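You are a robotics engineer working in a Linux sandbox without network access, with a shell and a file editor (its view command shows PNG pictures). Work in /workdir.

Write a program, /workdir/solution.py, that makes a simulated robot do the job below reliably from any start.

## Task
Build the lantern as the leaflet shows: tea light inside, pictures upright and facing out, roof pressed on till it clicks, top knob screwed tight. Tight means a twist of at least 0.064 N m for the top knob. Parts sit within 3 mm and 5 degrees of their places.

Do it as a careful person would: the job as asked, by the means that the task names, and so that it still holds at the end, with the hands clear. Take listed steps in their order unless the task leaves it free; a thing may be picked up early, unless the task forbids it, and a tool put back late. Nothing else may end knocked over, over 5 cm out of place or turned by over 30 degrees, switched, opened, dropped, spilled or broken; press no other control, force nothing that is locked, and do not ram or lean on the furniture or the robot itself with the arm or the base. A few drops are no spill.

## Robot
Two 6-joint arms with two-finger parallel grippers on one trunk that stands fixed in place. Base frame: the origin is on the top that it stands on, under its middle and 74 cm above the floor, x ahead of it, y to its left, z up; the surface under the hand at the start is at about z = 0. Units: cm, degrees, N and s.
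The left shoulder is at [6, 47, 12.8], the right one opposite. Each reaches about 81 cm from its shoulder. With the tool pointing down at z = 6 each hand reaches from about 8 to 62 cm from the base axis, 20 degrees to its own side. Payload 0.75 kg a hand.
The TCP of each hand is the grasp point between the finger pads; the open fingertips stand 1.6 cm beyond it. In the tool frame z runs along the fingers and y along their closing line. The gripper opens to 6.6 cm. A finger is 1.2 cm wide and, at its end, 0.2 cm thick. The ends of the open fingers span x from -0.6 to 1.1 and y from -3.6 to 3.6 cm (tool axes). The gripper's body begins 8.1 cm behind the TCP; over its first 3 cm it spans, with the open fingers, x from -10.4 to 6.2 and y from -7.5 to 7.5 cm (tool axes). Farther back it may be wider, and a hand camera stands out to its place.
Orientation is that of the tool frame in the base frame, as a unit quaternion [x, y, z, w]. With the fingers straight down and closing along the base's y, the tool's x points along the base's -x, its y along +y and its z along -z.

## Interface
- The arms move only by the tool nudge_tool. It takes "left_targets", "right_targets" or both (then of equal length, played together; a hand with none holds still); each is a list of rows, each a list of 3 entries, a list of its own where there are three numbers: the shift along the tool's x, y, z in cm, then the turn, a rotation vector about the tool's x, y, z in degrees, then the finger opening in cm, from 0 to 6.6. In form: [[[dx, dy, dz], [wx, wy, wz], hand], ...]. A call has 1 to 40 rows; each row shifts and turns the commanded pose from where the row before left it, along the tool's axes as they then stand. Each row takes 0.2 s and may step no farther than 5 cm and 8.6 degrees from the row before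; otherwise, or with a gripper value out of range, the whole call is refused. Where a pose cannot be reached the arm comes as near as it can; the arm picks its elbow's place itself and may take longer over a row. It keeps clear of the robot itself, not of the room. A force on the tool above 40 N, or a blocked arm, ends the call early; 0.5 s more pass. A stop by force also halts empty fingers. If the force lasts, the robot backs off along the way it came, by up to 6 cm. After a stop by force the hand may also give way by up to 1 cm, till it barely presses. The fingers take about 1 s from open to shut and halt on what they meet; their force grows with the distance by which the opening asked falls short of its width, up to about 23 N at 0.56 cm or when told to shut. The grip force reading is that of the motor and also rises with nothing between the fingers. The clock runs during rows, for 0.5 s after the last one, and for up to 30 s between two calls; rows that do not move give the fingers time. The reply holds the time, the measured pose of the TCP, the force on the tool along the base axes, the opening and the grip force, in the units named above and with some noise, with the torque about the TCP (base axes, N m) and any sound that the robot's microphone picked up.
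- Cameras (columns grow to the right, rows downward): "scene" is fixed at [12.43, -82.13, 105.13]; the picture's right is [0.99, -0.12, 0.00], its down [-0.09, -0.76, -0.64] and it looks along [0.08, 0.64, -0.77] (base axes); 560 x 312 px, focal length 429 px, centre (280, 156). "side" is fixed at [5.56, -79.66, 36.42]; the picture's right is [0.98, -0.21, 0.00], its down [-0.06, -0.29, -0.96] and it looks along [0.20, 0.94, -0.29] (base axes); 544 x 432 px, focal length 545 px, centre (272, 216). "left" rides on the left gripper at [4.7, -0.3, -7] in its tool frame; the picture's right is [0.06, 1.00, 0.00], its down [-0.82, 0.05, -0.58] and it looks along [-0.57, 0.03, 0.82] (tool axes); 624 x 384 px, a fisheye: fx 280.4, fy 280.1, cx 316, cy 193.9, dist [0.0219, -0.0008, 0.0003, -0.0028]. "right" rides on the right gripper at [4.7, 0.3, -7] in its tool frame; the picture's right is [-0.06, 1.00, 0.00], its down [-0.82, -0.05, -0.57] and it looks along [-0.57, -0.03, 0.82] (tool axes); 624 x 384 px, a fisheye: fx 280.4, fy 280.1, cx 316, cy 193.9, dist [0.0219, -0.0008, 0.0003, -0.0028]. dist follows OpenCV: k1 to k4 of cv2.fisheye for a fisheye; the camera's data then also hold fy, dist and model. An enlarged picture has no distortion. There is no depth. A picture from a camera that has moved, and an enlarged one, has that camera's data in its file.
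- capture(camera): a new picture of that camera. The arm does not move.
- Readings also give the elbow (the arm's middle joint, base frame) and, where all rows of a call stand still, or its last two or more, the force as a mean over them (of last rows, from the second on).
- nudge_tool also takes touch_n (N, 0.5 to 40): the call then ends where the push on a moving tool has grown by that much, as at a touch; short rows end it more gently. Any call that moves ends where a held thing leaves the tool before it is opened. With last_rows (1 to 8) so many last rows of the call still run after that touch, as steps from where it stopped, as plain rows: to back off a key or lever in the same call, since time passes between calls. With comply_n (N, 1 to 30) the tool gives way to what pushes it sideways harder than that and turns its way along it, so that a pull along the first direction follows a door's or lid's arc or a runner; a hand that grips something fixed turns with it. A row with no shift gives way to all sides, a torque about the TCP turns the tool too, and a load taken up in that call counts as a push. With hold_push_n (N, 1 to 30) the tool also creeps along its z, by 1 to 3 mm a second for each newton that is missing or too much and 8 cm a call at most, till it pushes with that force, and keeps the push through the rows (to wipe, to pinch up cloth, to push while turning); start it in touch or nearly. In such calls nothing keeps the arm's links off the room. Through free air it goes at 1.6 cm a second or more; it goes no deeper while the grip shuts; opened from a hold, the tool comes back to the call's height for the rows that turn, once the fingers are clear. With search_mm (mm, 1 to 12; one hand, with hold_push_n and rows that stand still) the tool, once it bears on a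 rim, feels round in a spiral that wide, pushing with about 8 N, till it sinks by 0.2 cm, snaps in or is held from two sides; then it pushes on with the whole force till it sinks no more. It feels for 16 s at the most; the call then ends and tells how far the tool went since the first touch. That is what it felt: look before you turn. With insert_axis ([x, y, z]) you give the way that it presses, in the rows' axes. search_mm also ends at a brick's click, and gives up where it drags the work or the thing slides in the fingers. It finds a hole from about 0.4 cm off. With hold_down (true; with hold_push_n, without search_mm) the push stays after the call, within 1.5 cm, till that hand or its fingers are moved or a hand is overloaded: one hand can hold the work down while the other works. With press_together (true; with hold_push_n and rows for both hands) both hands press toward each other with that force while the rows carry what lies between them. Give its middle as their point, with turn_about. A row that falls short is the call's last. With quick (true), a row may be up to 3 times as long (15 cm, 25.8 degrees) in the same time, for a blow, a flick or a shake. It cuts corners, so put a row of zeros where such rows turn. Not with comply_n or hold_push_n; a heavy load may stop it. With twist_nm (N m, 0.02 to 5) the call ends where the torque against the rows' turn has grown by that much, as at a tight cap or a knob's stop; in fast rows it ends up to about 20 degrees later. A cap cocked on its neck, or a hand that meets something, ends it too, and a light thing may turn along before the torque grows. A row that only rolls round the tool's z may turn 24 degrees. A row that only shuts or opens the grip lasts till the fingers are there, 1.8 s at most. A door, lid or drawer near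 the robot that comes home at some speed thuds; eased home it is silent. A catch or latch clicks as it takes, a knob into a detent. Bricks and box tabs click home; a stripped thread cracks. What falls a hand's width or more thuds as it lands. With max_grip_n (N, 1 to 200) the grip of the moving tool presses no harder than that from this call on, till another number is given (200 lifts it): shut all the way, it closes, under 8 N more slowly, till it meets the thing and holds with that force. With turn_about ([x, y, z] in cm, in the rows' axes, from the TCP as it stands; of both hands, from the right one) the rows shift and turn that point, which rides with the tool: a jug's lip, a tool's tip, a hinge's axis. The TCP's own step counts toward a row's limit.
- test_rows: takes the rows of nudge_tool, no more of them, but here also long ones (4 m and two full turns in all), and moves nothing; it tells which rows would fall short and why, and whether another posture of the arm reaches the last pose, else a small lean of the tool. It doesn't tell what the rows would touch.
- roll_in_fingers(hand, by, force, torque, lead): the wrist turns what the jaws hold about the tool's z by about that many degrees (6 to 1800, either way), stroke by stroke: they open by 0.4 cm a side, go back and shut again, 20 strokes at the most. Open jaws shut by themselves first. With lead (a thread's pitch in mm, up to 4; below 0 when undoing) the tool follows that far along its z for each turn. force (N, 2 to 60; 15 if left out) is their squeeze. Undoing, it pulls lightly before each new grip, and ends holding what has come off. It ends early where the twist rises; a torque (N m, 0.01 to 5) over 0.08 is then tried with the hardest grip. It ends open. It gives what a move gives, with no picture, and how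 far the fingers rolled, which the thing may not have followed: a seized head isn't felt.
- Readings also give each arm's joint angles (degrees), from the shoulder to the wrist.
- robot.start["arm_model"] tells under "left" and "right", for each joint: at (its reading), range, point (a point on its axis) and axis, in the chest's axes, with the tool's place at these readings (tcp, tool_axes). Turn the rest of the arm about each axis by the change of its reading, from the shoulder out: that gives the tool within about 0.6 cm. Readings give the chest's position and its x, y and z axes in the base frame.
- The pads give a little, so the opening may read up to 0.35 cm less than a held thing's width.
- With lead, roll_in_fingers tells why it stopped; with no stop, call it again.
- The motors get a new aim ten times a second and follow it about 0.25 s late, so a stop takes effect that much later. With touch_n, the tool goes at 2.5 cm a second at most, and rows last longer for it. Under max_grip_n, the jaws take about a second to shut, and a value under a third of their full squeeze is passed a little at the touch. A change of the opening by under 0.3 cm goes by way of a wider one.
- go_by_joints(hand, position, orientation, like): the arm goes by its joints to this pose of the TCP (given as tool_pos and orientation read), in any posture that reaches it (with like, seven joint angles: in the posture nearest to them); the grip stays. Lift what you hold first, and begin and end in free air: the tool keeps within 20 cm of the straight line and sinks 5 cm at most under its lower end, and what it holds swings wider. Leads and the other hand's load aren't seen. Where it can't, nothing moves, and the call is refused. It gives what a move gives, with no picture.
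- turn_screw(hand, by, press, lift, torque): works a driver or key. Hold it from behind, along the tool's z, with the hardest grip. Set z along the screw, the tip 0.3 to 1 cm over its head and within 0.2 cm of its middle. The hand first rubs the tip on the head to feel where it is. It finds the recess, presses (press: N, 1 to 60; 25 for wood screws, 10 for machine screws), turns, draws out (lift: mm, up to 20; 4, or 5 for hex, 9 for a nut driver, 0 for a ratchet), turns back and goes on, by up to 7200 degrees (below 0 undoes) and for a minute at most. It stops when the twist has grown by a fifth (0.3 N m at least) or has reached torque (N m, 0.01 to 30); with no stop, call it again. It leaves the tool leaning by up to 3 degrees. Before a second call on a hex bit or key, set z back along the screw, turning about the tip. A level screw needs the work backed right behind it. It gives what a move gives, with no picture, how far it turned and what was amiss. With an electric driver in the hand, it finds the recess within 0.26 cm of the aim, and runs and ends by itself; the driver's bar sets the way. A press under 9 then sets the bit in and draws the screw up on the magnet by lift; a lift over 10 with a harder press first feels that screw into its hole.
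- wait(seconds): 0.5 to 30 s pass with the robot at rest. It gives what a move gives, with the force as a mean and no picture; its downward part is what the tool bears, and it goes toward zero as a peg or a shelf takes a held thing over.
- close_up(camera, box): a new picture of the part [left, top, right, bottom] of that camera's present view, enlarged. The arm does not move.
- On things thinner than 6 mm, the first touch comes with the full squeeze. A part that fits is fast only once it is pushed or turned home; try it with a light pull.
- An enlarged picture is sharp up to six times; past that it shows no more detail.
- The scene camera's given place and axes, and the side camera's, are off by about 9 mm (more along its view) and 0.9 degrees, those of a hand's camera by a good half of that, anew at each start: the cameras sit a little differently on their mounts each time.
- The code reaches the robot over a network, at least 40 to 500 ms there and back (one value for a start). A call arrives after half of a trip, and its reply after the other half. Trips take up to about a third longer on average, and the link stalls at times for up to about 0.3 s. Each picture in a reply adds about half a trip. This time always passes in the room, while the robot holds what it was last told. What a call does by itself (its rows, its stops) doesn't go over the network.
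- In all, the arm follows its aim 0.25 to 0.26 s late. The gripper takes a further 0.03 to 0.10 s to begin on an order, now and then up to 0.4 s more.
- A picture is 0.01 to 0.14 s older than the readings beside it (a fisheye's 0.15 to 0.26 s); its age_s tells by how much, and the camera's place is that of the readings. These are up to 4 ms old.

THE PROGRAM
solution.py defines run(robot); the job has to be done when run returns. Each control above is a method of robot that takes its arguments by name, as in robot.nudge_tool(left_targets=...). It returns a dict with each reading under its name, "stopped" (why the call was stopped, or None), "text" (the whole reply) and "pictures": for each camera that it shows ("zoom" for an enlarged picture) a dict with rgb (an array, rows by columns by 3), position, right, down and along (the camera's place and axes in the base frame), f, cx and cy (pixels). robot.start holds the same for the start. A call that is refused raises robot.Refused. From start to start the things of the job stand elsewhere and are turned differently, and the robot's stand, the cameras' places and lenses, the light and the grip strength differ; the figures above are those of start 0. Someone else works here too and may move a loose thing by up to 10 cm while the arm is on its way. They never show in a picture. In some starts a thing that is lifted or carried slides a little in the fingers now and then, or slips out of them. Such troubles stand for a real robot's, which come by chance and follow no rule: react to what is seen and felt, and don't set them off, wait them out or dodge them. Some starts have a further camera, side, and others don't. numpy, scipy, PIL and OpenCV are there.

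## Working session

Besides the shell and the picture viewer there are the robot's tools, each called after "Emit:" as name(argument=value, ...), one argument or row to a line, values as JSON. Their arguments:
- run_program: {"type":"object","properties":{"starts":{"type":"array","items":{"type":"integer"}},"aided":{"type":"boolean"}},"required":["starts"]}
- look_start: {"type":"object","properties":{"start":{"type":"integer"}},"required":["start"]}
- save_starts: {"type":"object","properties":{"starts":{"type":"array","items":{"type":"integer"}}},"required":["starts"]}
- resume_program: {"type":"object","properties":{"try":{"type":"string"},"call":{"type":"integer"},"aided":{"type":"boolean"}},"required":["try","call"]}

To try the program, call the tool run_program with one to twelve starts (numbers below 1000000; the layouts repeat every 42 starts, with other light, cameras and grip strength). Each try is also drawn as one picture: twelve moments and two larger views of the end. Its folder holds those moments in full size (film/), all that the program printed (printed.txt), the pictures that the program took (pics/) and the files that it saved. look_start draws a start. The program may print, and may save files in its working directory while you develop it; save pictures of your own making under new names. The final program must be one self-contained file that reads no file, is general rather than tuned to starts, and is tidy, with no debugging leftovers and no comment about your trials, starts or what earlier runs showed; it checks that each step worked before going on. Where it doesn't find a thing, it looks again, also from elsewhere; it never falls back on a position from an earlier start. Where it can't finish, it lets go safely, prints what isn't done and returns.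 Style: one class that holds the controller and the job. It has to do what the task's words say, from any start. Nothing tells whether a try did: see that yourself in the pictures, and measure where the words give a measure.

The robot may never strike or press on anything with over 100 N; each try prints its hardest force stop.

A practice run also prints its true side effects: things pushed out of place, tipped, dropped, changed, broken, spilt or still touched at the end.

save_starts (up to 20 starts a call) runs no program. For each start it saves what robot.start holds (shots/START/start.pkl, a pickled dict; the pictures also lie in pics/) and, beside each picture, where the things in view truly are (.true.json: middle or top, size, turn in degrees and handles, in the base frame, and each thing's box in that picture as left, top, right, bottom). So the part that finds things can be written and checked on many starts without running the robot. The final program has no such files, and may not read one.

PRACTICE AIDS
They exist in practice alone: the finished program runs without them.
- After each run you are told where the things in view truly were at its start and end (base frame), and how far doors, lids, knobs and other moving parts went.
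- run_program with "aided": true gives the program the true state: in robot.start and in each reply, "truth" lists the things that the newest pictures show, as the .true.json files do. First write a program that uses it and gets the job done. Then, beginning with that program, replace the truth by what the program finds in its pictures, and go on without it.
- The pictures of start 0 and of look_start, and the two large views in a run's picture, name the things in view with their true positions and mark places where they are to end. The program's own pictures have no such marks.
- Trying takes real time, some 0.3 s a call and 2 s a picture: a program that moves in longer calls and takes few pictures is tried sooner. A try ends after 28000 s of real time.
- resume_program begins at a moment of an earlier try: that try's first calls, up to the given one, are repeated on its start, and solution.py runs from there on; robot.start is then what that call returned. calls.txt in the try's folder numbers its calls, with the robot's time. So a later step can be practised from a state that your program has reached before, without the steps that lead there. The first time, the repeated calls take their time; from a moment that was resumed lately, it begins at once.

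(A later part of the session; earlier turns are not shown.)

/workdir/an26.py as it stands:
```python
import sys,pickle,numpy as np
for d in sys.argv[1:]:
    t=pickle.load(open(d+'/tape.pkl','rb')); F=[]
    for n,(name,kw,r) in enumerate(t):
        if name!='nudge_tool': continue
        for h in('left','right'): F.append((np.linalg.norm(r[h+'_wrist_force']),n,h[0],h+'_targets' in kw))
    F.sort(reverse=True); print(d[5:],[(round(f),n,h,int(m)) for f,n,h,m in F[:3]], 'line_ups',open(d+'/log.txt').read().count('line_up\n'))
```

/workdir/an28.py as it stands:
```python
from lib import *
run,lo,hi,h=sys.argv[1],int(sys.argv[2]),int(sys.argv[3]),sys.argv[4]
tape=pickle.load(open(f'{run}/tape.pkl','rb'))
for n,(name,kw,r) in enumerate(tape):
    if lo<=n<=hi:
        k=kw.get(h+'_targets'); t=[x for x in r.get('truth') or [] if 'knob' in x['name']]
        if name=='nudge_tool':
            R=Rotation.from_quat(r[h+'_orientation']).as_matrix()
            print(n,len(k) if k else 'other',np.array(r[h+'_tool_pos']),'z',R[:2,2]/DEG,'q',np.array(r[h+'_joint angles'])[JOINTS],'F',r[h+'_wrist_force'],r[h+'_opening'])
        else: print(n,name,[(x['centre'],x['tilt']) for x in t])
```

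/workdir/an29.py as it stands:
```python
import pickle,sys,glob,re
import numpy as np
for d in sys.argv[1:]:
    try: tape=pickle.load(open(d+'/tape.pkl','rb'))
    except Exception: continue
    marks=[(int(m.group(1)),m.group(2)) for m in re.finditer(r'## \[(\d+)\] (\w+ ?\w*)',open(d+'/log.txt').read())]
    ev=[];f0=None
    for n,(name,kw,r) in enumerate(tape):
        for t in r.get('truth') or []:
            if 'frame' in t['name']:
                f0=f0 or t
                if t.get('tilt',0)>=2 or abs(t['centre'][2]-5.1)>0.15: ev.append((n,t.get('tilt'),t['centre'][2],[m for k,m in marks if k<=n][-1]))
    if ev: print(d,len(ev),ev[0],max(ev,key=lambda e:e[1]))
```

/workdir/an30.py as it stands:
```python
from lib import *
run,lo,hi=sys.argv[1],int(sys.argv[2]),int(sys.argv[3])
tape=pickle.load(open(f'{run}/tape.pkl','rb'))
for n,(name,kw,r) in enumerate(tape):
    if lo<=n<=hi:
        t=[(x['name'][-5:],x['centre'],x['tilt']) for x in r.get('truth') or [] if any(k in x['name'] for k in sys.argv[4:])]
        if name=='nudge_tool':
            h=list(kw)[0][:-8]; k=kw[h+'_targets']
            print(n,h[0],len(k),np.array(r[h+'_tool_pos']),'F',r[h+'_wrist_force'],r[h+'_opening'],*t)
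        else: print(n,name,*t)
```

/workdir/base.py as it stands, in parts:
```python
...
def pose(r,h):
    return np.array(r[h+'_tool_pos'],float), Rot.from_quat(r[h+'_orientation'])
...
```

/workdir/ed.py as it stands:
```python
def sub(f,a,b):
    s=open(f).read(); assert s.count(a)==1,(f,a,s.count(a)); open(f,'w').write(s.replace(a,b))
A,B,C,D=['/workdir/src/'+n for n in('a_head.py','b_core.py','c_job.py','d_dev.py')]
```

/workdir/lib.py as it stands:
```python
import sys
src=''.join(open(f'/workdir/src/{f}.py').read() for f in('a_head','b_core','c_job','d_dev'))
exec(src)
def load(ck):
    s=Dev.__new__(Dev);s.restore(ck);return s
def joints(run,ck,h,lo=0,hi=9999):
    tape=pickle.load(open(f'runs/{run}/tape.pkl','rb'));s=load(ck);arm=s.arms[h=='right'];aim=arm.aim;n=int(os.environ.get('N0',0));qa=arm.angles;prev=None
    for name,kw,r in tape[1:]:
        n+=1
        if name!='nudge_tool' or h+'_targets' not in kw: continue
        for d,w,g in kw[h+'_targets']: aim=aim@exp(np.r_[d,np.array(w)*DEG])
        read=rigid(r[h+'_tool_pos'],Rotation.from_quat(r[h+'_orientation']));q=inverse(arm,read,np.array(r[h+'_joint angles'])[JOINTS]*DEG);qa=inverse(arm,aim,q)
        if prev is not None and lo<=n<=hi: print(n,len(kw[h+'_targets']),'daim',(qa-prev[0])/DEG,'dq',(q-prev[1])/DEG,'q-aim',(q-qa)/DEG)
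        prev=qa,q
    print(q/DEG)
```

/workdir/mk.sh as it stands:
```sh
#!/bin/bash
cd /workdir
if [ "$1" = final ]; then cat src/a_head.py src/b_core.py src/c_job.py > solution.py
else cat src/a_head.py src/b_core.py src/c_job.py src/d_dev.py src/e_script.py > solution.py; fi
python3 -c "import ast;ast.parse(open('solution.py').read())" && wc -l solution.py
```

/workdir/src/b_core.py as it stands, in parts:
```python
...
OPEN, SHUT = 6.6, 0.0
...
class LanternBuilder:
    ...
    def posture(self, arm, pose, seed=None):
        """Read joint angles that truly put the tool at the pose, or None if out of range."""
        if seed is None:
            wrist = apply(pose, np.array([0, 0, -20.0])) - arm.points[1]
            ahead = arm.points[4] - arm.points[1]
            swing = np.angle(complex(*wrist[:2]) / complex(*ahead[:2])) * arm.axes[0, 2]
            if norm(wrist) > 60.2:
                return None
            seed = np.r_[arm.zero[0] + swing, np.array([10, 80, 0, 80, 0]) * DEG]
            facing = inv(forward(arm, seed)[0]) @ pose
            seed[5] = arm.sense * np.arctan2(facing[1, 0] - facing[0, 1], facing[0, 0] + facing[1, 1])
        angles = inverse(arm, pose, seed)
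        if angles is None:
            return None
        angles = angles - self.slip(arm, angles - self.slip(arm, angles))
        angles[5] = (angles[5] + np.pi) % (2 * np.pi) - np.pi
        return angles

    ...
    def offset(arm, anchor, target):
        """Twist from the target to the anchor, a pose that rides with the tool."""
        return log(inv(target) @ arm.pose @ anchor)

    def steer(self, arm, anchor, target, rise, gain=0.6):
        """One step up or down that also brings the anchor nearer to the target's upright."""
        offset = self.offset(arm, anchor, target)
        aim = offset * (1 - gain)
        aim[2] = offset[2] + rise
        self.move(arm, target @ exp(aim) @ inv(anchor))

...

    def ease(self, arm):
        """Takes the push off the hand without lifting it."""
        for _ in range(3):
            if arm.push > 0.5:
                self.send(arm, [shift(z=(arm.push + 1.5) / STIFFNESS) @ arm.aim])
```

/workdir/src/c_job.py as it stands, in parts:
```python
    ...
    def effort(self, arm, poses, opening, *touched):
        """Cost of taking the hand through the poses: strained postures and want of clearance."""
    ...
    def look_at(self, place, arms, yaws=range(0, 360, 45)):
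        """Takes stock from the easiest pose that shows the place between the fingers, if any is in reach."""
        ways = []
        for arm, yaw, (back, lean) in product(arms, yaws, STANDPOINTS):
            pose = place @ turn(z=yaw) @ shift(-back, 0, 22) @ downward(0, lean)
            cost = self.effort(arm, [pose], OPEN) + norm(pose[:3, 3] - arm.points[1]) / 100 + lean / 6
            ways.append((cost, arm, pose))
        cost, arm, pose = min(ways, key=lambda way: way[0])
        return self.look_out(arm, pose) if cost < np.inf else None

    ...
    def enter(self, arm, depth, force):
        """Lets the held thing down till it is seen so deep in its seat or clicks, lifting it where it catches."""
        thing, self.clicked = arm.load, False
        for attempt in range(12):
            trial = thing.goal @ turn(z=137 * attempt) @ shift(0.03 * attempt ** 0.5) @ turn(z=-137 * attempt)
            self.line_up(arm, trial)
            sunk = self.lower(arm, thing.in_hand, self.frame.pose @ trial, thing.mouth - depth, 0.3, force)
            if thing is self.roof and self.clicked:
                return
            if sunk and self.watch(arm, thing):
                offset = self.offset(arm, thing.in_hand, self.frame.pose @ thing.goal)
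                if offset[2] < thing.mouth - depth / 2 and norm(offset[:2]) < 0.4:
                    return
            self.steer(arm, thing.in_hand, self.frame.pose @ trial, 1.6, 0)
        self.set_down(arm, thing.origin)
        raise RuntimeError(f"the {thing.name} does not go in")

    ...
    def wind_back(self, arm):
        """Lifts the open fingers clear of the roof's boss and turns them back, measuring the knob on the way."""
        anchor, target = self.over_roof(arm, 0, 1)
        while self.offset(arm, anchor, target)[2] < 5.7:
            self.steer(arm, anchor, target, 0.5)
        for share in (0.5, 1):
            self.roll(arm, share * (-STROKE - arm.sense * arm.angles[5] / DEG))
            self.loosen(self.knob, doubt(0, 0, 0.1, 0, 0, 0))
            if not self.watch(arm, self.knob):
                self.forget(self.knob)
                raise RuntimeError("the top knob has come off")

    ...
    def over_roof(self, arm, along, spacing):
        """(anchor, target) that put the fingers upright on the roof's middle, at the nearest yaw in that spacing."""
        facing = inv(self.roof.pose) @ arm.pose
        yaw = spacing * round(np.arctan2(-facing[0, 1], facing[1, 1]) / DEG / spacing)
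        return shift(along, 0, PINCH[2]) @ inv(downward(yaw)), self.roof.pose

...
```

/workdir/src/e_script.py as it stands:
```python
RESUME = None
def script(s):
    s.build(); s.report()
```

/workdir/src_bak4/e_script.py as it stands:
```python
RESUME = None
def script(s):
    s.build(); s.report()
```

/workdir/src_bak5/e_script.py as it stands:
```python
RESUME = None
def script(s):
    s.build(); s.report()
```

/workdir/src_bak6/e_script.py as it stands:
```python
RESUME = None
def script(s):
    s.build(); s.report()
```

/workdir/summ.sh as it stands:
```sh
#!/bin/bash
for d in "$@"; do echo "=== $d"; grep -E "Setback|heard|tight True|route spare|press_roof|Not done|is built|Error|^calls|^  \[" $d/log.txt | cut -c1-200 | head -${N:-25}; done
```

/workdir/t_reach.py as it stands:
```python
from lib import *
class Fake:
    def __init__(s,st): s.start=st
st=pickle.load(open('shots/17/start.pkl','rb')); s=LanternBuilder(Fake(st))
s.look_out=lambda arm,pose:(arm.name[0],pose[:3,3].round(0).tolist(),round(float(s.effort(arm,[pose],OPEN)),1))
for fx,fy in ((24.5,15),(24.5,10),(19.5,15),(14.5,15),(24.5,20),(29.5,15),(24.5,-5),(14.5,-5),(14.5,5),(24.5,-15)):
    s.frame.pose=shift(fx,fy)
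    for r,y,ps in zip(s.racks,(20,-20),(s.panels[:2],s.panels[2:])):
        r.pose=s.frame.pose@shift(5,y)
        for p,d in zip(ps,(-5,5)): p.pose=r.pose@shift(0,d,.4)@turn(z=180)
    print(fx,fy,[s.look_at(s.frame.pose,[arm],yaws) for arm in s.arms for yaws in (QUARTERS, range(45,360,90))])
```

Emit:
run_program(
  starts=[84,91,94,96,97,98],
  aided=true,
)

```text
start 84: the program ran to its end; ended at 1025 s after 688 calls; force stops 0; side effects: none; picture: runs/039_start84/film.png
truly, at the start (base frame, cm): electric tea light middle [20.2, 13.3, 2.0], turned -21.0 degrees; picture panel middle [29.5, 25.0, 4.4], turned -90.0 degrees; picture panel middle [29.5, 15.0, 4.4], turned -90.0 degrees; picture panel middle [29.5, -15.0, 4.4], turned -90.0 degrees; picture panel middle [29.5, -25.0, 4.4], turned -90.0 degrees; lantern roof middle [19.6, 35.7, 2.8], turned -87.0 degrees; top knob middle [21.4, -32.0, 1.7], turned -175.0 degrees; lantern frame middle [24.5, 0.0, 5.1], turned -90.0 degrees; leaflet middle [56.3, -7.1, 13.3], turned -93.0 degrees; stock carton middle [61.5, -54.0, 5.5], turned -85.0 degrees
truly, at the end (base frame, cm): electric tea light middle [24.4, 0.0, 3.8], turned -21.0 degrees; picture panel middle [24.5, 3.8, 5.8], turned 179.0 degrees; picture panel middle [28.3, 0.0, 5.8], turned 89.0 degrees; picture panel middle [24.4, -3.8, 5.8], turned -1.0 degrees; picture panel middle [20.7, 0.1, 5.8], turned -91.0 degrees; lantern roof middle [24.5, 0.0, 11.9], turned 0.0 degrees; top knob middle [24.5, 0.0, 15.4], turned 26.0 degrees
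The lantern is built.
calls 688 pictures 132 cpu 66 clock 1025.2

start 91: the program ran to its end; ended at 1122 s after 778 calls; force stops 0; side effects: none; picture: runs/039_start91/film.png
truly, at the start (base frame, cm): electric tea light middle [12.1, -6.1, 2.0], turned -149.0 degrees; picture panel middle [29.5, 30.0, 4.4], turned -90.0 degrees; picture panel middle [29.5, 20.0, 4.4], turned -90.0 degrees; picture panel middle [29.5, -10.0, 4.4], turned -90.0 degrees; picture panel middle [29.5, -20.0, 4.4], turned -90.0 degrees; lantern roof middle [27.7, 45.8, 2.8], turned 125.0 degrees; top knob middle [15.9, 13.3, 1.7], turned -173.0 degrees; lantern frame middle [24.5, 5.0, 5.1], turned -90.0 degrees; leaflet middle [55.2, 1.1, 13.3], turned -77.0 degrees
truly, at the end (base frame, cm): electric tea light middle [24.5, 5.1, 3.8], turned -150.0 degrees; picture panel middle [24.5, 8.9, 5.8], turned 180.0 degrees; picture panel middle [28.3, 5.0, 5.8], turned 90.0 degrees; picture panel middle [24.5, 1.2, 5.8], turned 0.0 degrees; picture panel middle [20.7, 5.0, 5.8], turned -90.0 degrees; lantern roof middle [24.5, 5.0, 11.9], turned 90.0 degrees; top knob middle [24.5, 5.0, 15.4], turned -160.0 degrees; lantern frame middle [24.5, 5.0, 5.1], turned -90.0 degrees
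The lantern is built.
calls 778 pictures 141 cpu 73 clock 1122.1

start 94: the program ran to its end; ended at 1064 s after 732 calls; force stops 0; side effects: none; picture: runs/039_start94/film.png
truly, at the start (base frame, cm): electric tea light middle [4.5, -12.3, 2.0], turned -108.0 degrees; picture panel middle [24.5, 25.0, 4.4], turned -90.0 degrees; picture panel middle [24.5, 15.0, 4.4], turned -90.0 degrees; picture panel middle [24.5, -15.0, 4.4], turned -90.0 degrees; picture panel middle [24.5, -25.0, 4.4], turned -90.0 degrees; lantern roof middle [6.1, 29.7, 2.8], turned -11.0 degrees; top knob middle [7.6, 6.4, 1.7], turned 166.0 degrees; lantern frame middle [19.5, 0.0, 5.1], turned -90.0 degrees; leaflet middle [41.2, -9.3, 13.3], turned -82.0 degrees
truly, at the end (base frame, cm): electric tea light middle [19.5, 0.1, 3.8], turned -109.0 degrees; picture panel middle [19.5, 3.8, 5.8], turned 179.0 degrees; picture panel middle [23.3, 0.0, 5.8], turned 89.0 degrees; picture panel middle [19.5, -3.8, 5.8], turned -1.0 degrees; picture panel middle [15.7, 0.1, 5.8], turned -91.0 degrees; lantern roof middle [19.5, 0.0, 11.9], turned 89.0 degrees; top knob middle [19.5, 0.0, 15.4], turned -179.0 degrees; leaflet middle [41.2, -9.3, 13.3], turned -82.0 degrees; stock carton middle [56.5, -54.0, 5.5], turned -85.0 degrees; filament spool middle [56.5, 54.0, 3.3], turned 36.0 degrees
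The lantern is built.
calls 732 pictures 139 cpu 72 clock 1064.3

start 96: the program ran to its end; ended at 1082 s after 723 calls; force stops 0; side effects: none; picture: runs/039_start96/film.png
truly, at the start (base frame, cm): electric tea light middle [9.2, -10.9, 2.0], turned -69.0 degrees; picture panel middle [24.5, 25.0, 4.4], turned -90.0 degrees; picture panel middle [24.5, 15.0, 4.4], turned -90.0 degrees; picture panel middle [24.5, -15.0, 4.4], turned -90.0 degrees; picture panel middle [24.5, -25.0, 4.4], turned -90.0 degrees; lantern roof middle [6.6, 31.5, 2.8], turned 100.0 degrees; top knob middle [29.2, -4.7, 1.7], turned 31.0 degrees; leaflet middle [47.8, -2.2, 13.3], turned -84.0 degrees; lantern frame middle [19.5, 0.0, 5.1], turned -90.0 degrees
truly, at the end (base frame, cm): electric tea light middle [19.5, 0.0, 3.8], turned -70.0 degrees; picture panel middle [19.5, 3.9, 5.8], turned 179.0 degrees; picture panel middle [23.3, 0.0, 5.8], turned 89.0 degrees; picture panel middle [19.4, -3.8, 5.8], turned -1.0 degrees; picture panel middle [15.7, 0.1, 5.8], turned -91.0 degrees; lantern roof middle [19.5, 0.0, 11.9], turned 179.0 degrees; top knob middle [19.5, 0.0, 15.4], turned 163.0 degrees; stock carton middle [56.5, -54.0, 5.5], turned -85.0 degrees; filament spool middle [56.5, 54.0, 3.3], turned 36.0 degrees
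Setback: the left arm was stopped
The lantern is built.
calls 723 pictures 133 cpu 68 clock 1081.6

start 97: the program ran to its end; ended at 979 s after 683 calls; force stops 0; side effects: none; picture: runs/039_start97/film.png
truly, at the start (base frame, cm): electric tea light middle [32.5, 33.7, 2.0], turned 142.0 degrees; picture panel middle [24.5, 25.0, 4.4], turned -90.0 degrees; picture panel middle [24.5, 15.0, 4.4], turned -90.0 degrees; picture panel middle [24.5, -15.0, 4.4], turned -90.0 degrees; picture panel middle [24.5, -25.0, 4.4], turned -90.0 degrees; lantern roof middle [2.2, 22.2, 2.8], turned 155.0 degrees; top knob middle [32.6, 11.2, 1.7], turned -38.0 degrees; leaflet middle [51.1, -5.0, 13.3], turned -89.0 degrees; lantern frame middle [19.5, 0.0, 5.1], turned -90.0 degrees; filament spool middle [56.5, 54.0, 3.3], turned 36.0 degrees
truly, at the end (base frame, cm): electric tea light middle [19.4, 0.1, 3.8], turned 142.0 degrees; picture panel middle [19.5, 3.8, 5.8], turned 179.0 degrees; picture panel middle [23.3, 0.0, 5.8], turned 89.0 degrees; picture panel middle [19.4, -3.8, 5.8], turned -1.0 degrees; picture panel middle [15.7, 0.1, 5.8], turned -91.0 degrees; lantern roof middle [19.5, 0.0, 11.9], turned 179.0 degrees; top knob middle [19.5, 0.0, 15.4], turned 27.0 degrees; stock carton middle [56.5, -54.0, 5.5], turned -85.0 degrees; filament spool middle [56.5, 54.0, 3.3], turned 36.0 degrees
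The lantern is built.
calls 683 pictures 131 cpu 58 clock 978.7

start 98: the program ran to its end; ended at 982 s after 746 calls; force stops 0; side effects: none; picture: runs/039_start98/film.png
truly, at the start (base frame, cm): electric tea light middle [44.8, 20.7, 2.0], turned 35.0 degrees; picture panel middle [29.5, 30.0, 4.4], turned -90.0 degrees; picture panel middle [29.5, 20.0, 4.4], turned -90.0 degrees; picture panel middle [29.5, -10.0, 4.4], turned -90.0 degrees; picture panel middle [29.5, -20.0, 4.4], turned -90.0 degrees; lantern roof middle [14.9, 31.5, 2.8], turned -102.0 degrees; top knob middle [21.3, -8.2, 1.7], turned -65.0 degrees; leaflet middle [53.9, -8.9, 13.3], turned -99.0 degrees; lantern frame middle [24.5, 5.0, 5.1], turned -90.0 degrees
truly, at the end (base frame, cm): electric tea light middle [24.5, 4.9, 3.8], turned 36.0 degrees; picture panel middle [24.6, 8.8, 5.8], turned 180.0 degrees; picture panel middle [28.3, 5.0, 5.8], turned 90.0 degrees; picture panel middle [24.5, 1.2, 5.8], turned 0.0 degrees; picture panel middle [20.8, 5.0, 5.8], turned -90.0 degrees; lantern roof middle [24.6, 5.0, 11.9], turned 0.0 degrees; top knob middle [24.6, 5.0, 15.4], turned -26.0 degrees; lantern frame middle [24.6, 5.0, 5.1], turned -90.0 degrees; stock carton middle [61.5, -49.0, 5.5], turned -85.0 degrees
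Setback: the tea light is not where it was
The lantern is built.
calls 746 pictures 139 cpu 69 clock 982.5
```

```bash
cd /workdir; python3 an29.py runs/039_*; N=14 ./summ.sh runs/039_* | grep -E "===|pop|tight True|Setback" | cut -c1-130; python3 an26.py runs/039_* 2>&1 | cut -c1-120 | tail -6; n=$(grep -n "^Setback" runs/039_start96/log.txt | head -1 | cut -d: -f1); sed -n $((n-32)),$((n))p runs/039_start96/log.txt | grep -E "st\[|##|\[[0-9]+\] nudge|W\[" | cut -c1-170
```

```text
runs/039_start84 4 (365, 2, 5.3, 'leave ') (365, 2, 5.3, 'leave ')
runs/039_start91 2 (103, 2, 5.2, 'line_up') (103, 2, 5.2, 'line_up')
runs/039_start94 3 (84, 2, 5.2, 'line_up') (84, 2, 5.2, 'line_up')
runs/039_start98 15 (80, 2, 5.3, 'line_up') (113, 3, 5.3, 'line_up')
=== runs/039_start84
     twists 13 15 15 15 tips [ 0.06 -0.07  4.83] tight True
=== runs/039_start91
     twists 13 17 13 tips [-0.   -0.06  5.01] tight True
=== runs/039_start94
     twists 13 17 tips [-0.01 -0.01  5.26] tight True
=== runs/039_start96
Setback: the left arm was stopped
     twists 15 17 15 26 tips [-0.02  0.02  5.21] tight True
=== runs/039_start97
  [379] nudge_tool: None heard: pop
  [580] nudge_tool: None heard: pop
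     twists 1 3 2 3 1 1 12 12 9 11 11 13 14 15 18 13 tips [-0.06 -0.01  4.98] tight True
=== runs/039_start98
Setback: the tea light is not where it was
  [474] nudge_tool: None heard: pop
     twists 4 4 3 4 3 4 4 2 4 3 1 3 10 4 4 1 5 4 2 4 2 4 4 3 2 3 2 0 3 4 6 0 6 10 15 9 13 14 17 11 16 14 15 tips [0.05 0.06 4.98] 
039_start84 [(23, 361, 'l', 1), (20, 359, 'l', 1), (20, 360, 'l', 1)] line_ups 7
039_start91 [(23, 397, 'l', 1), (20, 279, 'r', 1), (20, 277, 'r', 1)] line_ups 13
039_start94 [(22, 368, 'l', 1), (18, 141, 'l', 1), (17, 142, 'l', 1)] line_ups 9
039_start96 [(24, 349, 'l', 1), (20, 348, 'l', 1), (20, 347, 'l', 1)] line_ups 7
039_start97 [(23, 332, 'l', 1), (20, 331, 'l', 1), (19, 330, 'l', 1)] line_ups 7
039_start98 [(24, 381, 'l', 1), (19, 380, 'l', 1), (19, 379, 'l', 1)] line_ups 11
   W[302] panel True [-0.   -0.01  0.02 -0.1  -0.17  0.17] hand [-0.88 -0.17 11.7 ] [  0.34   0.58 -57.29]
## [303] look_out left [ 3.15 43.13 22.  ]
  [304] nudge_tool: None left hand out of reach, approached as far as the arm can: row 25 (row 25: the arm can't take that pose from this posture; short by 1.2 cm and 2.0
       print(f'## [{s.robot.n}] look_out', arm.name, pose[:3, 3]); return super().look_out(arm, pose)
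```

```bash
cd /workdir && awk '/grasp tea light/{p=1} /checkpoint s2/{p=0} p' runs/039_start91/log.txt | grep -E "W\[|##|WIDE|NO" | cut -c1-140 | head -24; python3 an30.py runs/039_start91 62 84 frame light | cut -c1-150
```

```text
## [27] grasp tea light left at [12.26 -6.24  0.   -0.01  0.01  0.  ] grip [  0.21   0.     2.68   0.   175.     0.  ]
   W[51] tea light True [ 0.09 -0.26 11.01 -0.55  0.    0.21] hand [0.26 0.01 2.38] [ -4.99   0.44 -57.08]
## [51] line_up
   W[60] tea light True [ 0.01  0.11  1.31 -0.09 -0.46  0.1 ] hand [0.26 0.02 2.37] [ -4.81   0.32 -57.09]
## [66] line_up
   W[68] tea light True [-0.05  0.22  0.54  0.97  0.45  0.25] hand [0.26 0.02 2.36] [ -4.69   0.22 -57.1 ]
## [77] line_up
   W[79] tea light True [-0.05  0.25  0.6   0.76  0.65  0.03] hand [0.26 0.02 2.36] [ -4.66   0.19 -57.11]
## [87] line_up
   W[89] tea light True [-0.01  0.23  0.58  0.55  0.15  0.14] hand [0.26 0.02 2.36] [ -4.65   0.19 -57.11]
## [98] line_up
   W[100] tea light True [ 0.01  0.25  0.63  0.39 -0.07  0.27] hand [0.26 0.02 2.36] [ -4.52   0.2  -57.12]
## [108] line_up
   W[110] tea light True [-0.05  0.26  0.64  0.55  0.35  0.09] hand [0.26 0.02 2.36] [ -4.49   0.19 -57.12]
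## [118] line_up
   W[120] tea light True [0.01 0.17 0.6  0.45 0.09 0.05] hand [0.26 0.02 2.36] [ -4.54   0.2  -57.11]
   W[129] tea light True [ 0.01 -0.11  0.36 -0.73 -0.2   0.08] hand [0.3  0.01 2.33] [ -4.61   0.27 -57.11]
## [132] leave [ 0.09  0.    0.07 -0.27 -0.1   0.1 ]
   W[139] tea light True [-0.12  0.05  0.06  0.13  0.21  0.01] hand [ 0.81 -0.14 12.02] [ -4.65   1.8  -57.08]
62 l 2 [24.87  5.15  4.74] F [-2.2, 7.2, 1.5] 3.6 ('light', [24.5, 5.3, 4.4], 1) ('frame', [24.4, 5.0, 5.1], 0)
63 l 2 [24.92  4.85  4.67] F [-1.1, 4.0, 2.5] 3.6 ('light', [24.5, 4.9, 4.3], 0) ('frame', [24.4, 5.0, 5.1], 0)
64 l 2 [24.92  4.71  4.65] F [1.3, -1.3, 6.4] 3.6 ('light', [24.5, 4.8, 4.3], 0) ('frame', [24.5, 5.0, 5.1], 0)
65 l 2 [24.92  4.73  4.62] F [1.0, -1.5, 10.2] 3.6 ('light', [24.5, 4.8, 4.2], 0) ('frame', [24.5, 5.0, 5.1], 0)
66 l 2 [24.83  5.13  4.7 ] F [1.7, -2.0, -5.7] 3.6 ('light', [24.4, 5.2, 4.3], 1) ('frame', [24.4, 5.1, 5.1], 1)
67 close_up ('light', [24.4, 5.2, 4.3], 1) ('frame', [24.4, 5.1, 5.1], 1)
68 close_up ('light', [24.4, 5.2, 4.3], 1) ('frame', [24.4, 5.1, 5.1], 1)
69 l 2 [24.85  5.06  4.77] F [1.2, -3.6, -1.7] 3.6 ('light', [24.4, 5.1, 4.4], 1) ('frame', [24.4, 5.1, 5.1], 0)
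70 l 2 [24.91  4.8   4.79] F [3.5, -8.7, -0.8] 3.6 ('light', [24.5, 4.9, 4.4], 0) ('frame', [24.4, 5.1, 5.1], 0)
71 l 2 [24.92  4.77  4.69] F [3.9, -9.5, 0.5] 3.6 ('light', [24.5, 4.9, 4.3], 0) ('frame', [24.4, 5.1, 5.1], 0)
72 l 2 [24.93  4.73  4.68] F [4.4, -8.1, 2.6] 3.6 ('light', [24.5, 4.8, 4.3], 1) ('frame', [24.5, 5.0, 5.1], 0)
73 l 2 [24.93  4.82  4.61] F [3.7, -8.2, 3.1] 3.6 ('light', [24.5, 4.9, 4.2], 1) ('frame', [24.5, 5.0, 5.1], 0)
74 l 2 [24.92  4.83  4.57] F [3.7, -7.8, 6.1] 3.6 ('light', [24.5, 4.9, 4.2], 1) ('frame', [24.5, 5.0, 5.1], 0)
75 l 2 [24.93  4.84  4.57] F [2.0, -1.9, 4.9] 3.6 ('light', [24.5, 4.9, 4.2], 1) ('frame', [24.5, 5.0, 5.1], 0)
76 l 2 [24.93  4.84  4.56] F [2.1, -2.7, 8.2] 3.6 ('light', [24.5, 4.9, 4.2], 1) ('frame', [24.5, 5.0, 5.1], 0)
77 l 2 [24.81  5.17  4.75] F [0.3, 1.8, -5.9] 3.6 ('light', [24.4, 5.3, 4.4], 1) ('frame', [24.4, 5.1, 5.2], 1)
78 close_up ('light', [24.4, 5.3, 4.4], 1) ('frame', [24.4, 5.1, 5.2], 1)
79 close_up ('light', [24.4, 5.3, 4.4], 1) ('frame', [24.4, 5.1, 5.2], 1)
80 l 2 [24.83  5.16  4.84] F [2.4, -1.9, -1.2] 3.6 ('light', [24.4, 5.3, 4.5], 1) ('frame', [24.4, 5.1, 5.1], 1)
81 l 2 [24.92  4.88  4.87] F [2.9, -3.4, -0.5] 3.6 ('light', [24.5, 5.0, 4.5], 0) ('frame', [24.4, 5.1, 5.1], 0)
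82 l 2 [24.93  4.73  4.87] F [2.9, -5.9, 1.7] 3.6 ('light', [24.6, 4.8, 4.5], 1) ('frame', [24.4, 5.1, 5.1], 0)
83 l 2 [24.93  4.72  4.77] F [3.0, -4.7, 2.6] 3.6 ('light', [24.6, 4.8, 4.4], 1) ('frame', [24.4, 5.1, 5.1], 0)
84 l 2 [24.94  4.67  4.75] F [2.7, -7.4, 8.0] 3.6 ('light', [24.6, 4.8, 4.4], 1) ('frame', [24.4, 5.1, 5.1], 0)
```

```bash
cd /workdir && python3 - <<'E'
from ed import *
sub(B, '''    def ease(self, arm):
''', '''    def climb(self, arm, anchor, target, goal, step):
        """Steers the anchor up till it is at least so high over the target."""
        while self.offset(arm, anchor, target)[2] < goal:
            self.steer(arm, anchor, target, step)

    def ease(self, arm):
''')
sub(C, '''            self.steer(arm, thing.in_hand, self.frame.pose @ trial, 1.6, 0)
''', '''            self.steer(arm, thing.in_hand, self.frame.pose @ trial, 1.6, 0)
            self.climb(arm, thing.in_hand, self.frame.pose @ trial, thing.mouth + 2, 1)
''')
sub(C, '''        anchor, target = self.over_roof(arm, 0, 1)
        while self.offset(arm, anchor, target)[2] < 5.7:
            self.steer(arm, anchor, target, 0.5)
''', '''        self.climb(arm, *self.over_roof(arm, 0, 1), 5.7, 0.5)
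''')
sub(B, '''            if norm(wrist) > 60.2:
''', '''            if norm(wrist) > 60.2 or norm(wrist[:2]) < 9:
''')
sub(C, '''            cost = self.effort(arm, [pose], OPEN) + norm(pose[:3, 3] - arm.points[1]) / 100 + lean / 6
''', '''            reach = norm((pose[:3, 3] - arm.points[1])[:2])
            cost = self.effort(arm, [pose], OPEN) + abs(reach - 28) / 100 + lean / 6
''')
E
./mk.sh; python3 t_reach.py | cut -c1-170; python3 an28.py runs/039_start96 304 304 left | cut -c1-150; python3 - <<'E'
import pickle
t=pickle.load(open('/workdir/runs/039_start96/tape.pkl','rb'))
print([l for l in t[304][2]['text'].split('\n') if 'reach' in l][0][:420])
E
```

```text
1615 solution.py
24.5 15 [('l', [25.0, 26.0, 22.0], 0.0), ('l', [17.0, 23.0, 22.0], 0.0), ('r', [24.0, -5.0, 22.0], 0.0), ('r', [10.0, 1.0, 22.0], 0.0)]
24.5 10 [('l', [25.0, 21.0, 22.0], 0.0), ('l', [17.0, 18.0, 22.0], 0.0), ('r', [24.0, -1.0, 22.0], 0.0), ('r', [17.0, 2.0, 22.0], 0.1)]
19.5 15 [('l', [20.0, 26.0, 22.0], 0.0), ('l', [12.0, 23.0, 22.0], 0.0), ('r', [20.0, 4.0, 22.0], 1.6), ('r', [39.0, -5.0, 22.0], 3.8)]
14.5 15 [('l', [4.0, 15.0, 22.0], 0.0), ('l', [22.0, 23.0, 22.0], 0.0), ('r', [14.0, 4.0, 22.0], 0.6), ('r', [29.0, 1.0, 22.0], 0.9)]
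24.5 20 [('l', [14.0, 20.0, 22.0], 0.0), ('l', [32.0, 28.0, 22.0], 0.0), ('r', [24.0, 0.0, 22.0], 0.0), ('r', [10.0, 6.0, 22.0], 0.0)]
29.5 15 [('l', [30.0, 26.0, 22.0], 0.0), ('l', [22.0, 23.0, 22.0], 0.0), ('r', [30.0, -5.0, 22.0], 0.0), ('r', [15.0, 1.0, 22.0], 0.0)]
24.5 -5 [('l', [25.0, 6.0, 22.0], 0.0), ('l', [17.0, 3.0, 22.0], 0.0), ('r', [24.0, -16.0, 22.0], 0.0), ('r', [17.0, -13.0, 22.0], 0.0)]
14.5 -5 [('l', [15.0, 6.0, 22.0], 0.0), ('l', [7.0, 3.0, 22.0], 0.0), ('r', [14.0, -16.0, 22.0], 0.0), ('r', [7.0, -13.0, 22.0], 0.0)]
14.5 5 [('l', [15.0, 16.0, 22.0], 0.0), ('l', [7.0, 13.0, 22.0], 0.0), ('r', [14.0, -6.0, 22.0], 0.0), ('r', [7.0, -3.0, 22.0], 0.0)]
24.5 -15 [('l', [25.0, 5.0, 22.0], 0.0), ('l', [10.0, -1.0, 22.0], 0.0), ('r', [24.0, -26.0, 22.0], 0.0), ('r', [17.0, -23.0, 22.0], 0.0)]
304 40 [ 0.15 41.56 37.1 ] z [-15.25 -14.25] q [138.9 -54.5 101.   -0.8 112.3  19.6] F [-0.3, -0.1, 5.1] 6.61
left hand out of reach, approached as far as the arm can: row 25 (row 25: the arm can't take that pose from this posture; short by 1.2 cm and 2.0 degrees)
```

Emit:
run_program(
  starts=[91,96,98,99,100,101,102,103,104,105],
  aided=true,
)

```text
start 91: the program ran to its end; ended at 1032 s after 691 calls; force stops 0; side effects: none; picture: runs/040_start91/film.png
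truly, at the start (base frame, cm): electric tea light middle [12.1, -6.1, 2.0], turned -149.0 degrees; picture panel middle [29.5, 30.0, 4.4], turned -90.0 degrees; picture panel middle [29.5, 20.0, 4.4], turned -90.0 degrees; picture panel middle [29.5, -10.0, 4.4], turned -90.0 degrees; picture panel middle [29.5, -20.0, 4.4], turned -90.0 degrees; lantern roof middle [27.7, 45.8, 2.8], turned 125.0 degrees; top knob middle [15.9, 13.3, 1.7], turned -173.0 degrees; lantern frame middle [24.5, 5.0, 5.1], turned -90.0 degrees; leaflet middle [55.2, 1.1, 13.3], turned -77.0 degrees
truly, at the end (base frame, cm): electric tea light middle [24.5, 5.1, 3.8], turned -149.0 degrees; picture panel middle [24.5, 8.8, 5.8], turned 180.0 degrees; picture panel middle [28.3, 5.0, 5.8], turned 90.0 degrees; picture panel middle [24.4, 1.2, 5.8], turned 0.0 degrees; picture panel middle [20.7, 5.0, 5.8], turned -90.0 degrees; lantern roof middle [24.5, 5.0, 11.9], turned 90.0 degrees; top knob middle [24.5, 5.0, 15.4], turned -163.0 degrees; lantern frame middle [24.5, 5.0, 5.1], turned -90.0 degrees
The lantern is built.
calls 691 pictures 129 cpu 64 clock 1031.9

start 96: the program ran to its end; ended at 1083 s after 722 calls; force stops 0; side effects: none; picture: runs/040_start96/film.png
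truly, at the start (base frame, cm): electric tea light middle [9.2, -10.9, 2.0], turned -69.0 degrees; picture panel middle [24.5, 25.0, 4.4], turned -90.0 degrees; picture panel middle [24.5, 15.0, 4.4], turned -90.0 degrees; picture panel middle [24.5, -15.0, 4.4], turned -90.0 degrees; picture panel middle [24.5, -25.0, 4.4], turned -90.0 degrees; lantern roof middle [6.6, 31.5, 2.8], turned 100.0 degrees; top knob middle [29.2, -4.7, 1.7], turned 31.0 degrees; leaflet middle [47.8, -2.2, 13.3], turned -84.0 degrees; lantern frame middle [19.5, 0.0, 5.1], turned -90.0 degrees
truly, at the end (base frame, cm): electric tea light middle [19.4, 0.1, 3.8], turned -69.0 degrees; picture panel middle [19.6, 3.8, 5.8], turned 179.0 degrees; picture panel middle [23.3, 0.0, 5.8], turned 89.0 degrees; picture panel middle [19.4, -3.8, 5.8], turned -1.0 degrees; picture panel middle [15.7, 0.1, 5.8], turned -91.0 degrees; lantern roof middle [19.5, 0.0, 11.9], turned 179.0 degrees; top knob middle [19.5, 0.0, 15.4], turned 163.0 degrees; stock carton middle [56.5, -54.0, 5.5], turned -85.0 degrees; filament spool middle [56.5, 54.0, 3.3], turned 36.0 degrees
The lantern is built.
calls 722 pictures 132 cpu 65 clock 1083.0

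start 98: the program ran to its end; ended at 936 s after 693 calls; force stops 0; side effects: none; picture: runs/040_start98/film.png
truly, at the start (base frame, cm): electric tea light middle [44.8, 20.7, 2.0], turned 35.0 degrees; picture panel middle [29.5, 30.0, 4.4], turned -90.0 degrees; picture panel middle [29.5, 20.0, 4.4], turned -90.0 degrees; picture panel middle [29.5, -10.0, 4.4], turned -90.0 degrees; picture panel middle [29.5, -20.0, 4.4], turned -90.0 degrees; lantern roof middle [14.9, 31.5, 2.8], turned -102.0 degrees; top knob middle [21.3, -8.2, 1.7], turned -65.0 degrees; leaflet middle [53.9, -8.9, 13.3], turned -99.0 degrees; lantern frame middle [24.5, 5.0, 5.1], turned -90.0 degrees
truly, at the end (base frame, cm): electric tea light middle [24.6, 5.0, 3.8], turned 35.0 degrees; picture panel middle [24.6, 8.8, 5.8], turned 179.0 degrees; picture panel middle [28.3, 5.0, 5.8], turned 89.0 degrees; picture panel middle [24.5, 1.2, 5.8], turned -1.0 degrees; picture panel middle [20.7, 5.1, 5.8], turned -91.0 degrees; lantern roof middle [24.5, 5.0, 11.9], turned -1.0 degrees; top knob middle [24.5, 5.0, 15.4], turned -31.0 degrees; lantern frame middle [24.5, 5.0, 5.1], turned -91.0 degrees; stock carton middle [61.5, -49.0, 5.5], turned -85.0 degrees
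The lantern is built.
calls 693 pictures 130 cpu 64 clock 935.6

start 99: the program ran to its end; ended at 994 s after 701 calls; force stops 0; side effects: none; picture: runs/040_start99/film.png
truly, at the start (base frame, cm): electric tea light middle [12.4, -2.4, 2.0], turned 140.0 degrees; picture panel middle [29.5, 30.0, 4.4], turned -90.0 degrees; picture panel middle [29.5, 20.0, 4.4], turned -90.0 degrees; picture panel middle [29.5, -10.0, 4.4], turned -90.0 degrees; picture panel middle [29.5, -20.0, 4.4], turned -90.0 degrees; lantern roof middle [16.6, 32.3, 2.8], turned 116.0 degrees; top knob middle [12.5, 7.5, 1.7], turned -150.0 degrees; lantern frame middle [24.5, 5.0, 5.1], turned -90.0 degrees; leaflet middle [55.3, 2.5, 13.3], turned -76.0 degrees
truly, at the end (base frame, cm): electric tea light middle [24.4, 5.1, 3.8], turned 137.0 degrees; picture panel middle [24.5, 8.9, 5.8], turned 179.0 degrees; picture panel middle [28.3, 5.0, 5.8], turned 89.0 degrees; picture panel middle [24.4, 1.2, 5.8], turned 0.0 degrees; picture panel middle [20.7, 5.0, 5.8], turned -91.0 degrees; lantern roof middle [24.5, 5.0, 11.9], turned 180.0 degrees; top knob middle [24.5, 5.0, 15.4], turned -140.0 degrees; lantern frame middle [24.5, 5.0, 5.1], turned -91.0 degrees
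The lantern is built.
calls 701 pictures 129 cpu 66 clock 993.7

start 100: the program ran to its end; ended at 1011 s after 683 calls; force stops 0; side effects: none; picture: runs/040_start100/film.png
truly, at the start (base frame, cm): electric tea light middle [13.2, -6.0, 2.0], turned -13.0 degrees; picture panel middle [29.5, 35.0, 4.4], turned -90.0 degrees; picture panel middle [29.5, 25.0, 4.4], turned -90.0 degrees; picture panel middle [29.5, -5.0, 4.4], turned -90.0 degrees; picture panel middle [29.5, -15.0, 4.4], turned -90.0 degrees; lantern roof middle [13.1, 26.1, 2.8], turned 62.0 degrees; top knob middle [22.2, -6.0, 1.7], turned -118.0 degrees; lantern frame middle [24.5, 10.0, 5.1], turned -90.0 degrees; leaflet middle [55.2, 20.3, 13.3], turned -76.0 degrees
truly, at the end (base frame, cm): electric tea light middle [24.5, 10.0, 3.8], turned -13.0 degrees; picture panel middle [24.5, 6.2, 5.8], turned -1.0 degrees; picture panel middle [24.6, 13.8, 5.8], turned 179.0 degrees; picture panel middle [28.3, 10.0, 5.8], turned 89.0 degrees; picture panel middle [20.7, 10.0, 5.8], turned -91.0 degrees; lantern roof middle [24.5, 10.0, 11.9], turned 89.0 degrees; top knob middle [24.5, 10.0, 15.4], turned 178.0 degrees; lantern frame middle [24.5, 10.0, 5.1], turned -91.0 degrees; leaflet middle [55.2, 20.3, 13.3], turned -76.0 degrees; stock carton middle [61.5, -44.0, 5.5], turned -85.0 degrees
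The lantern is built.
calls 683 pictures 127 cpu 62 clock 1010.9

start 101: the program ran to its end; ended at 1161 s after 673 calls; force stops 0; side effects: none; picture: runs/040_start101/film.png
truly, at the start (base frame, cm): electric tea light middle [22.2, 42.2, 2.0], turned 10.0 degrees; picture panel middle [29.5, 40.0, 4.4], turned -90.0 degrees; picture panel middle [29.5, 30.0, 4.4], turned -90.0 degrees; picture panel middle [29.5, 0.0, 4.4], turned -90.0 degrees; picture panel middle [29.5, -10.0, 4.4], turned -90.0 degrees; lantern roof middle [17.4, 28.8, 2.8], turned -148.0 degrees; top knob middle [35.5, 6.9, 1.7], turned -90.0 degrees; stock carton middle [61.5, -39.0, 5.5], turned -85.0 degrees; lantern frame middle [24.5, 15.0, 5.1], turned -90.0 degrees
truly, at the end (base frame, cm): electric tea light middle [24.5, 15.0, 3.8], turned -125.0 degrees; picture panel middle [24.5, 18.8, 5.8], turned 180.0 degrees; picture panel middle [28.3, 15.0, 5.8], turned 90.0 degrees; picture panel middle [24.5, 11.2, 5.8], turned 0.0 degrees; picture panel middle [20.7, 15.0, 5.8], turned -90.0 degrees; lantern roof middle [24.5, 15.0, 11.9], turned 180.0 degrees; top knob middle [24.5, 15.0, 15.4], turned 149.0 degrees; lantern frame middle [24.5, 15.0, 5.1], turned -90.0 degrees; stock carton middle [61.5, -39.0, 5.5], turned -85.0 degrees
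The lantern is built.
calls 673 pictures 125 cpu 57 clock 1161.2

start 102: the program ran to its end; ended at 976 s after 722 calls; force stops 0; side effects: none; picture: runs/040_start102/film.png
truly, at the start (base frame, cm): electric tea light middle [33.6, 29.9, 2.0], turned 67.0 degrees; picture panel middle [24.5, 40.0, 4.4], turned -90.0 degrees; picture panel middle [24.5, 30.0, 4.4], turned -90.0 degrees; picture panel middle [24.5, 0.0, 4.4], turned -90.0 degrees; picture panel middle [24.5, -10.0, 4.4], turned -90.0 degrees; lantern roof middle [-1.9, 25.2, 2.8], turned 23.0 degrees; top knob middle [33.0, -9.4, 1.7], turned 38.0 degrees; lantern frame middle [19.5, 15.0, 5.1], turned -90.0 degrees; leaflet middle [49.1, 14.4, 13.3], turned -88.0 degrees
truly, at the end (base frame, cm): electric tea light middle [19.5, 15.0, 3.8], turned 67.0 degrees; picture panel middle [19.5, 18.8, 5.8], turned 179.0 degrees; picture panel middle [23.3, 15.0, 5.8], turned 89.0 degrees; picture panel middle [19.4, 11.2, 5.8], turned -1.0 degrees; picture panel middle [15.7, 15.1, 5.8], turned -91.0 degrees; lantern roof middle [19.5, 15.0, 11.9], turned -1.0 degrees; top knob middle [19.5, 15.0, 15.4], turned 103.0 degrees; lantern frame middle [19.5, 15.0, 5.1], turned -91.0 degrees; leaflet middle [49.1, 14.4, 13.3], turned -88.0 degrees; stock carton middle [56.5, -39.0, 5.5], turned -85.0 degrees
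The lantern is built.
calls 722 pictures 133 cpu 68 clock 975.6

start 103: the program ran to its end; ended at 935 s after 653 calls; force stops 0; side effects: none; picture: runs/040_start103/film.png
truly, at the start (base frame, cm): electric tea light middle [8.0, 18.5, 2.0], turned -149.0 degrees; picture panel middle [24.5, 35.0, 4.4], turned -90.0 degrees; picture panel middle [24.5, 25.0, 4.4], turned -90.0 degrees; picture panel middle [24.5, -5.0, 4.4], turned -90.0 degrees; picture panel middle [24.5, -15.0, 4.4], turned -90.0 degrees; lantern roof middle [27.3, 47.8, 2.8], turned 150.0 degrees; top knob middle [31.3, 15.1, 1.7], turned 178.0 degrees; stock carton middle [56.5, -44.0, 5.5], turned -85.0 degrees; lantern frame middle [19.5, 10.0, 5.1], turned -90.0 degrees; leaflet middle [49.4, -1.0, 13.3], turned -77.0 degrees
truly, at the end (base frame, cm): electric tea light middle [19.6, 10.0, 3.8], turned -150.0 degrees; picture panel middle [19.6, 13.8, 5.8], turned -180.0 degrees; picture panel middle [23.4, 10.0, 5.8], turned 90.0 degrees; picture panel middle [19.6, 6.2, 5.8], turned 0.0 degrees; picture panel middle [15.8, 9.9, 5.8], turned -90.0 degrees; lantern roof middle [19.6, 9.9, 11.9], turned 180.0 degrees; top knob middle [19.6, 9.9, 15.4], turned 98.0 degrees; lantern frame middle [19.6, 9.9, 5.1], turned -90.0 degrees; stock carton middle [56.5, -44.0, 5.5], turned -85.0 degrees
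The lantern is built.
calls 653 pictures 123 cpu 63 clock 934.6

start 104: the program ran to its end; ended at 1280 s after 742 calls; force stops 0; side effects: none; picture: runs/040_start104/film.png
truly, at the start (base frame, cm): electric tea light middle [36.1, 22.2, 2.0], turned 150.0 degrees; picture panel middle [29.5, 35.0, 4.4], turned -90.0 degrees; picture panel middle [29.5, 25.0, 4.4], turned -90.0 degrees; picture panel middle [29.5, -5.0, 4.4], turned -90.0 degrees; picture panel middle [29.5, -15.0, 4.4], turned -90.0 degrees; lantern roof middle [22.4, 48.8, 2.8], turned 173.0 degrees; top knob middle [10.6, -14.0, 1.7], turned -76.0 degrees; lantern frame middle [24.5, 10.0, 5.1], turned -90.0 degrees; leaflet middle [53.2, 4.1, 13.3], turned -85.0 degrees
truly, at the end (base frame, cm): electric tea light middle [24.5, 10.1, 3.8], turned 103.0 degrees; picture panel middle [24.5, 13.8, 5.8], turned 179.0 degrees; picture panel middle [28.3, 10.0, 5.8], turned 89.0 degrees; picture panel middle [24.4, 6.2, 5.8], turned -1.0 degrees; picture panel middle [20.7, 10.1, 5.8], turned -91.0 degrees; lantern roof middle [24.5, 10.0, 11.9], turned 179.0 degrees; top knob middle [24.5, 10.0, 15.4], turned -13.0 degrees; lantern frame middle [24.5, 10.0, 5.1], turned -91.0 degrees; stock carton middle [61.5, -44.0, 5.5], turned -85.0 degrees
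Setback: the top knob is not where it was
The lantern is built.
calls 742 pictures 135 cpu 76 clock 1279.3

start 105: the program ran to its end; ended at 923 s after 663 calls; force stops 0; side effects: none; picture: runs/040_start105/film.png
truly, at the start (base frame, cm): electric tea light middle [21.3, 31.7, 2.0], turned -68.0 degrees; picture panel middle [29.5, 30.0, 4.4], turned -90.0 degrees; picture panel middle [29.5, 20.0, 4.4], turned -90.0 degrees; picture panel middle [29.5, -10.0, 4.4], turned -90.0 degrees; picture panel middle [29.5, -20.0, 4.4], turned -90.0 degrees; lantern roof middle [21.9, 18.5, 2.8], turned -80.0 degrees; top knob middle [10.5, 7.3, 1.7], turned -160.0 degrees; lantern frame middle [24.5, 5.0, 5.1], turned -90.0 degrees; leaflet middle [55.4, 0.9, 13.3], turned -102.0 degrees
truly, at the end (base frame, cm): electric tea light middle [24.6, 5.0, 3.8], turned -67.0 degrees; picture panel middle [24.5, 8.8, 5.8], turned 180.0 degrees; picture panel middle [28.4, 4.9, 5.8], turned 90.0 degrees; picture panel middle [24.6, 1.2, 5.8], turned 0.0 degrees; picture panel middle [20.8, 4.9, 5.8], turned -90.0 degrees; lantern roof middle [24.5, 5.0, 11.9], turned -90.0 degrees; top knob middle [24.5, 5.0, 15.4], turned -79.0 degrees; lantern frame middle [24.5, 5.0, 5.1], turned -90.0 degrees
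Setback: the top knob is not where it was
The lantern is built.
calls 663 pictures 128 cpu 59 clock 923.1
```

```bash
cd /workdir; python3 an29.py runs/040_*; ./summ.sh runs/040_* | grep -c "pop"; python3 an26.py runs/040_* 2>&1 | awk '{print $1,$2,$(NF-1),$NF}' | tr '\n' ';'; echo; for r in 040_start104 040_start105 039_start98 038_start89 038_start71 037_start59 037_start75 037_start83; do echo -n "$r: "; w=$(grep -m1 "^Setback" runs/$r/log.txt | sed 's/Setback: the \(.*\) is not.*/\1/'); grep -m1 "grasp $w" runs/$r/log.txt | sed 's/.* at \[\(.\{14\}\).*/aimed at \1/' | tr '\n' ' '; awk '/^Setback/{p=1} p' runs/$r/log.txt | grep -m1 "TRUE.*$w" ; done
```

```text
2
040_start100 [(24, line_ups 7;040_start101 [(24, line_ups 7;040_start102 [(21, line_ups 7;040_start103 [(25, line_ups 7;040_start104 [(21, line_ups 7;040_start105 [(22, line_ups 7;040_start91 [(22, line_ups 7;040_start96 [(23, line_ups 7;040_start98 [(23, line_ups 7;040_start99 [(21, line_ups 7;
040_start104: aimed at  10.67 -13.8      TRUE top knob [9.2, -19.5, 1.7] yaw -74.0 tilt 0
040_start105: aimed at 11.1   7.18  0    TRUE top knob [6.9, 12.4, 1.7] yaw -151.0 tilt 0
039_start98: aimed at 44.86 20.85  0    TRUE electric tea light [41.1, 12.5, 2.0] yaw 36.0 tilt 0
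038_start89: aimed at  29.34   5.67     TRUE top knob [31.7, 14.5, 1.7] yaw 69.0 tilt 0
038_start71: aimed at  2.55 15.5   0    TRUE lantern roof [-4.5, 21.0, 2.7] yaw -61.0 tilt 0
037_start59: aimed at 17.34 28.89  0    TRUE lantern roof [18.4, 34.7, 2.8] yaw -151.0 tilt 0
037_start75: aimed at  27.38  52.97     TRUE lantern roof [28.5, 59.6, 2.8] yaw -102.0 tilt 0
037_start83: aimed at 12.12 11.87 -0    TRUE electric tea light [5.1, 15.0, 2.0] yaw 23.0 tilt 0
```

```bash
cd /workdir && cp -r src src_bak7 && ./mk.sh final && awk 'length>120{print FNR": "length}' solution.py; grep -n "print\|open(\|truth" solution.py; cp solution.py final_v2.py; md5sum solution.py
```

```text
1494 solution.py
1475:            print("Setback:", trouble)
1490:        print("Not done: " + ", ".join(left) if left else "The lantern is built.")
25a24e1fefad35f6d088ce70cf84d6fd  solution.py
```

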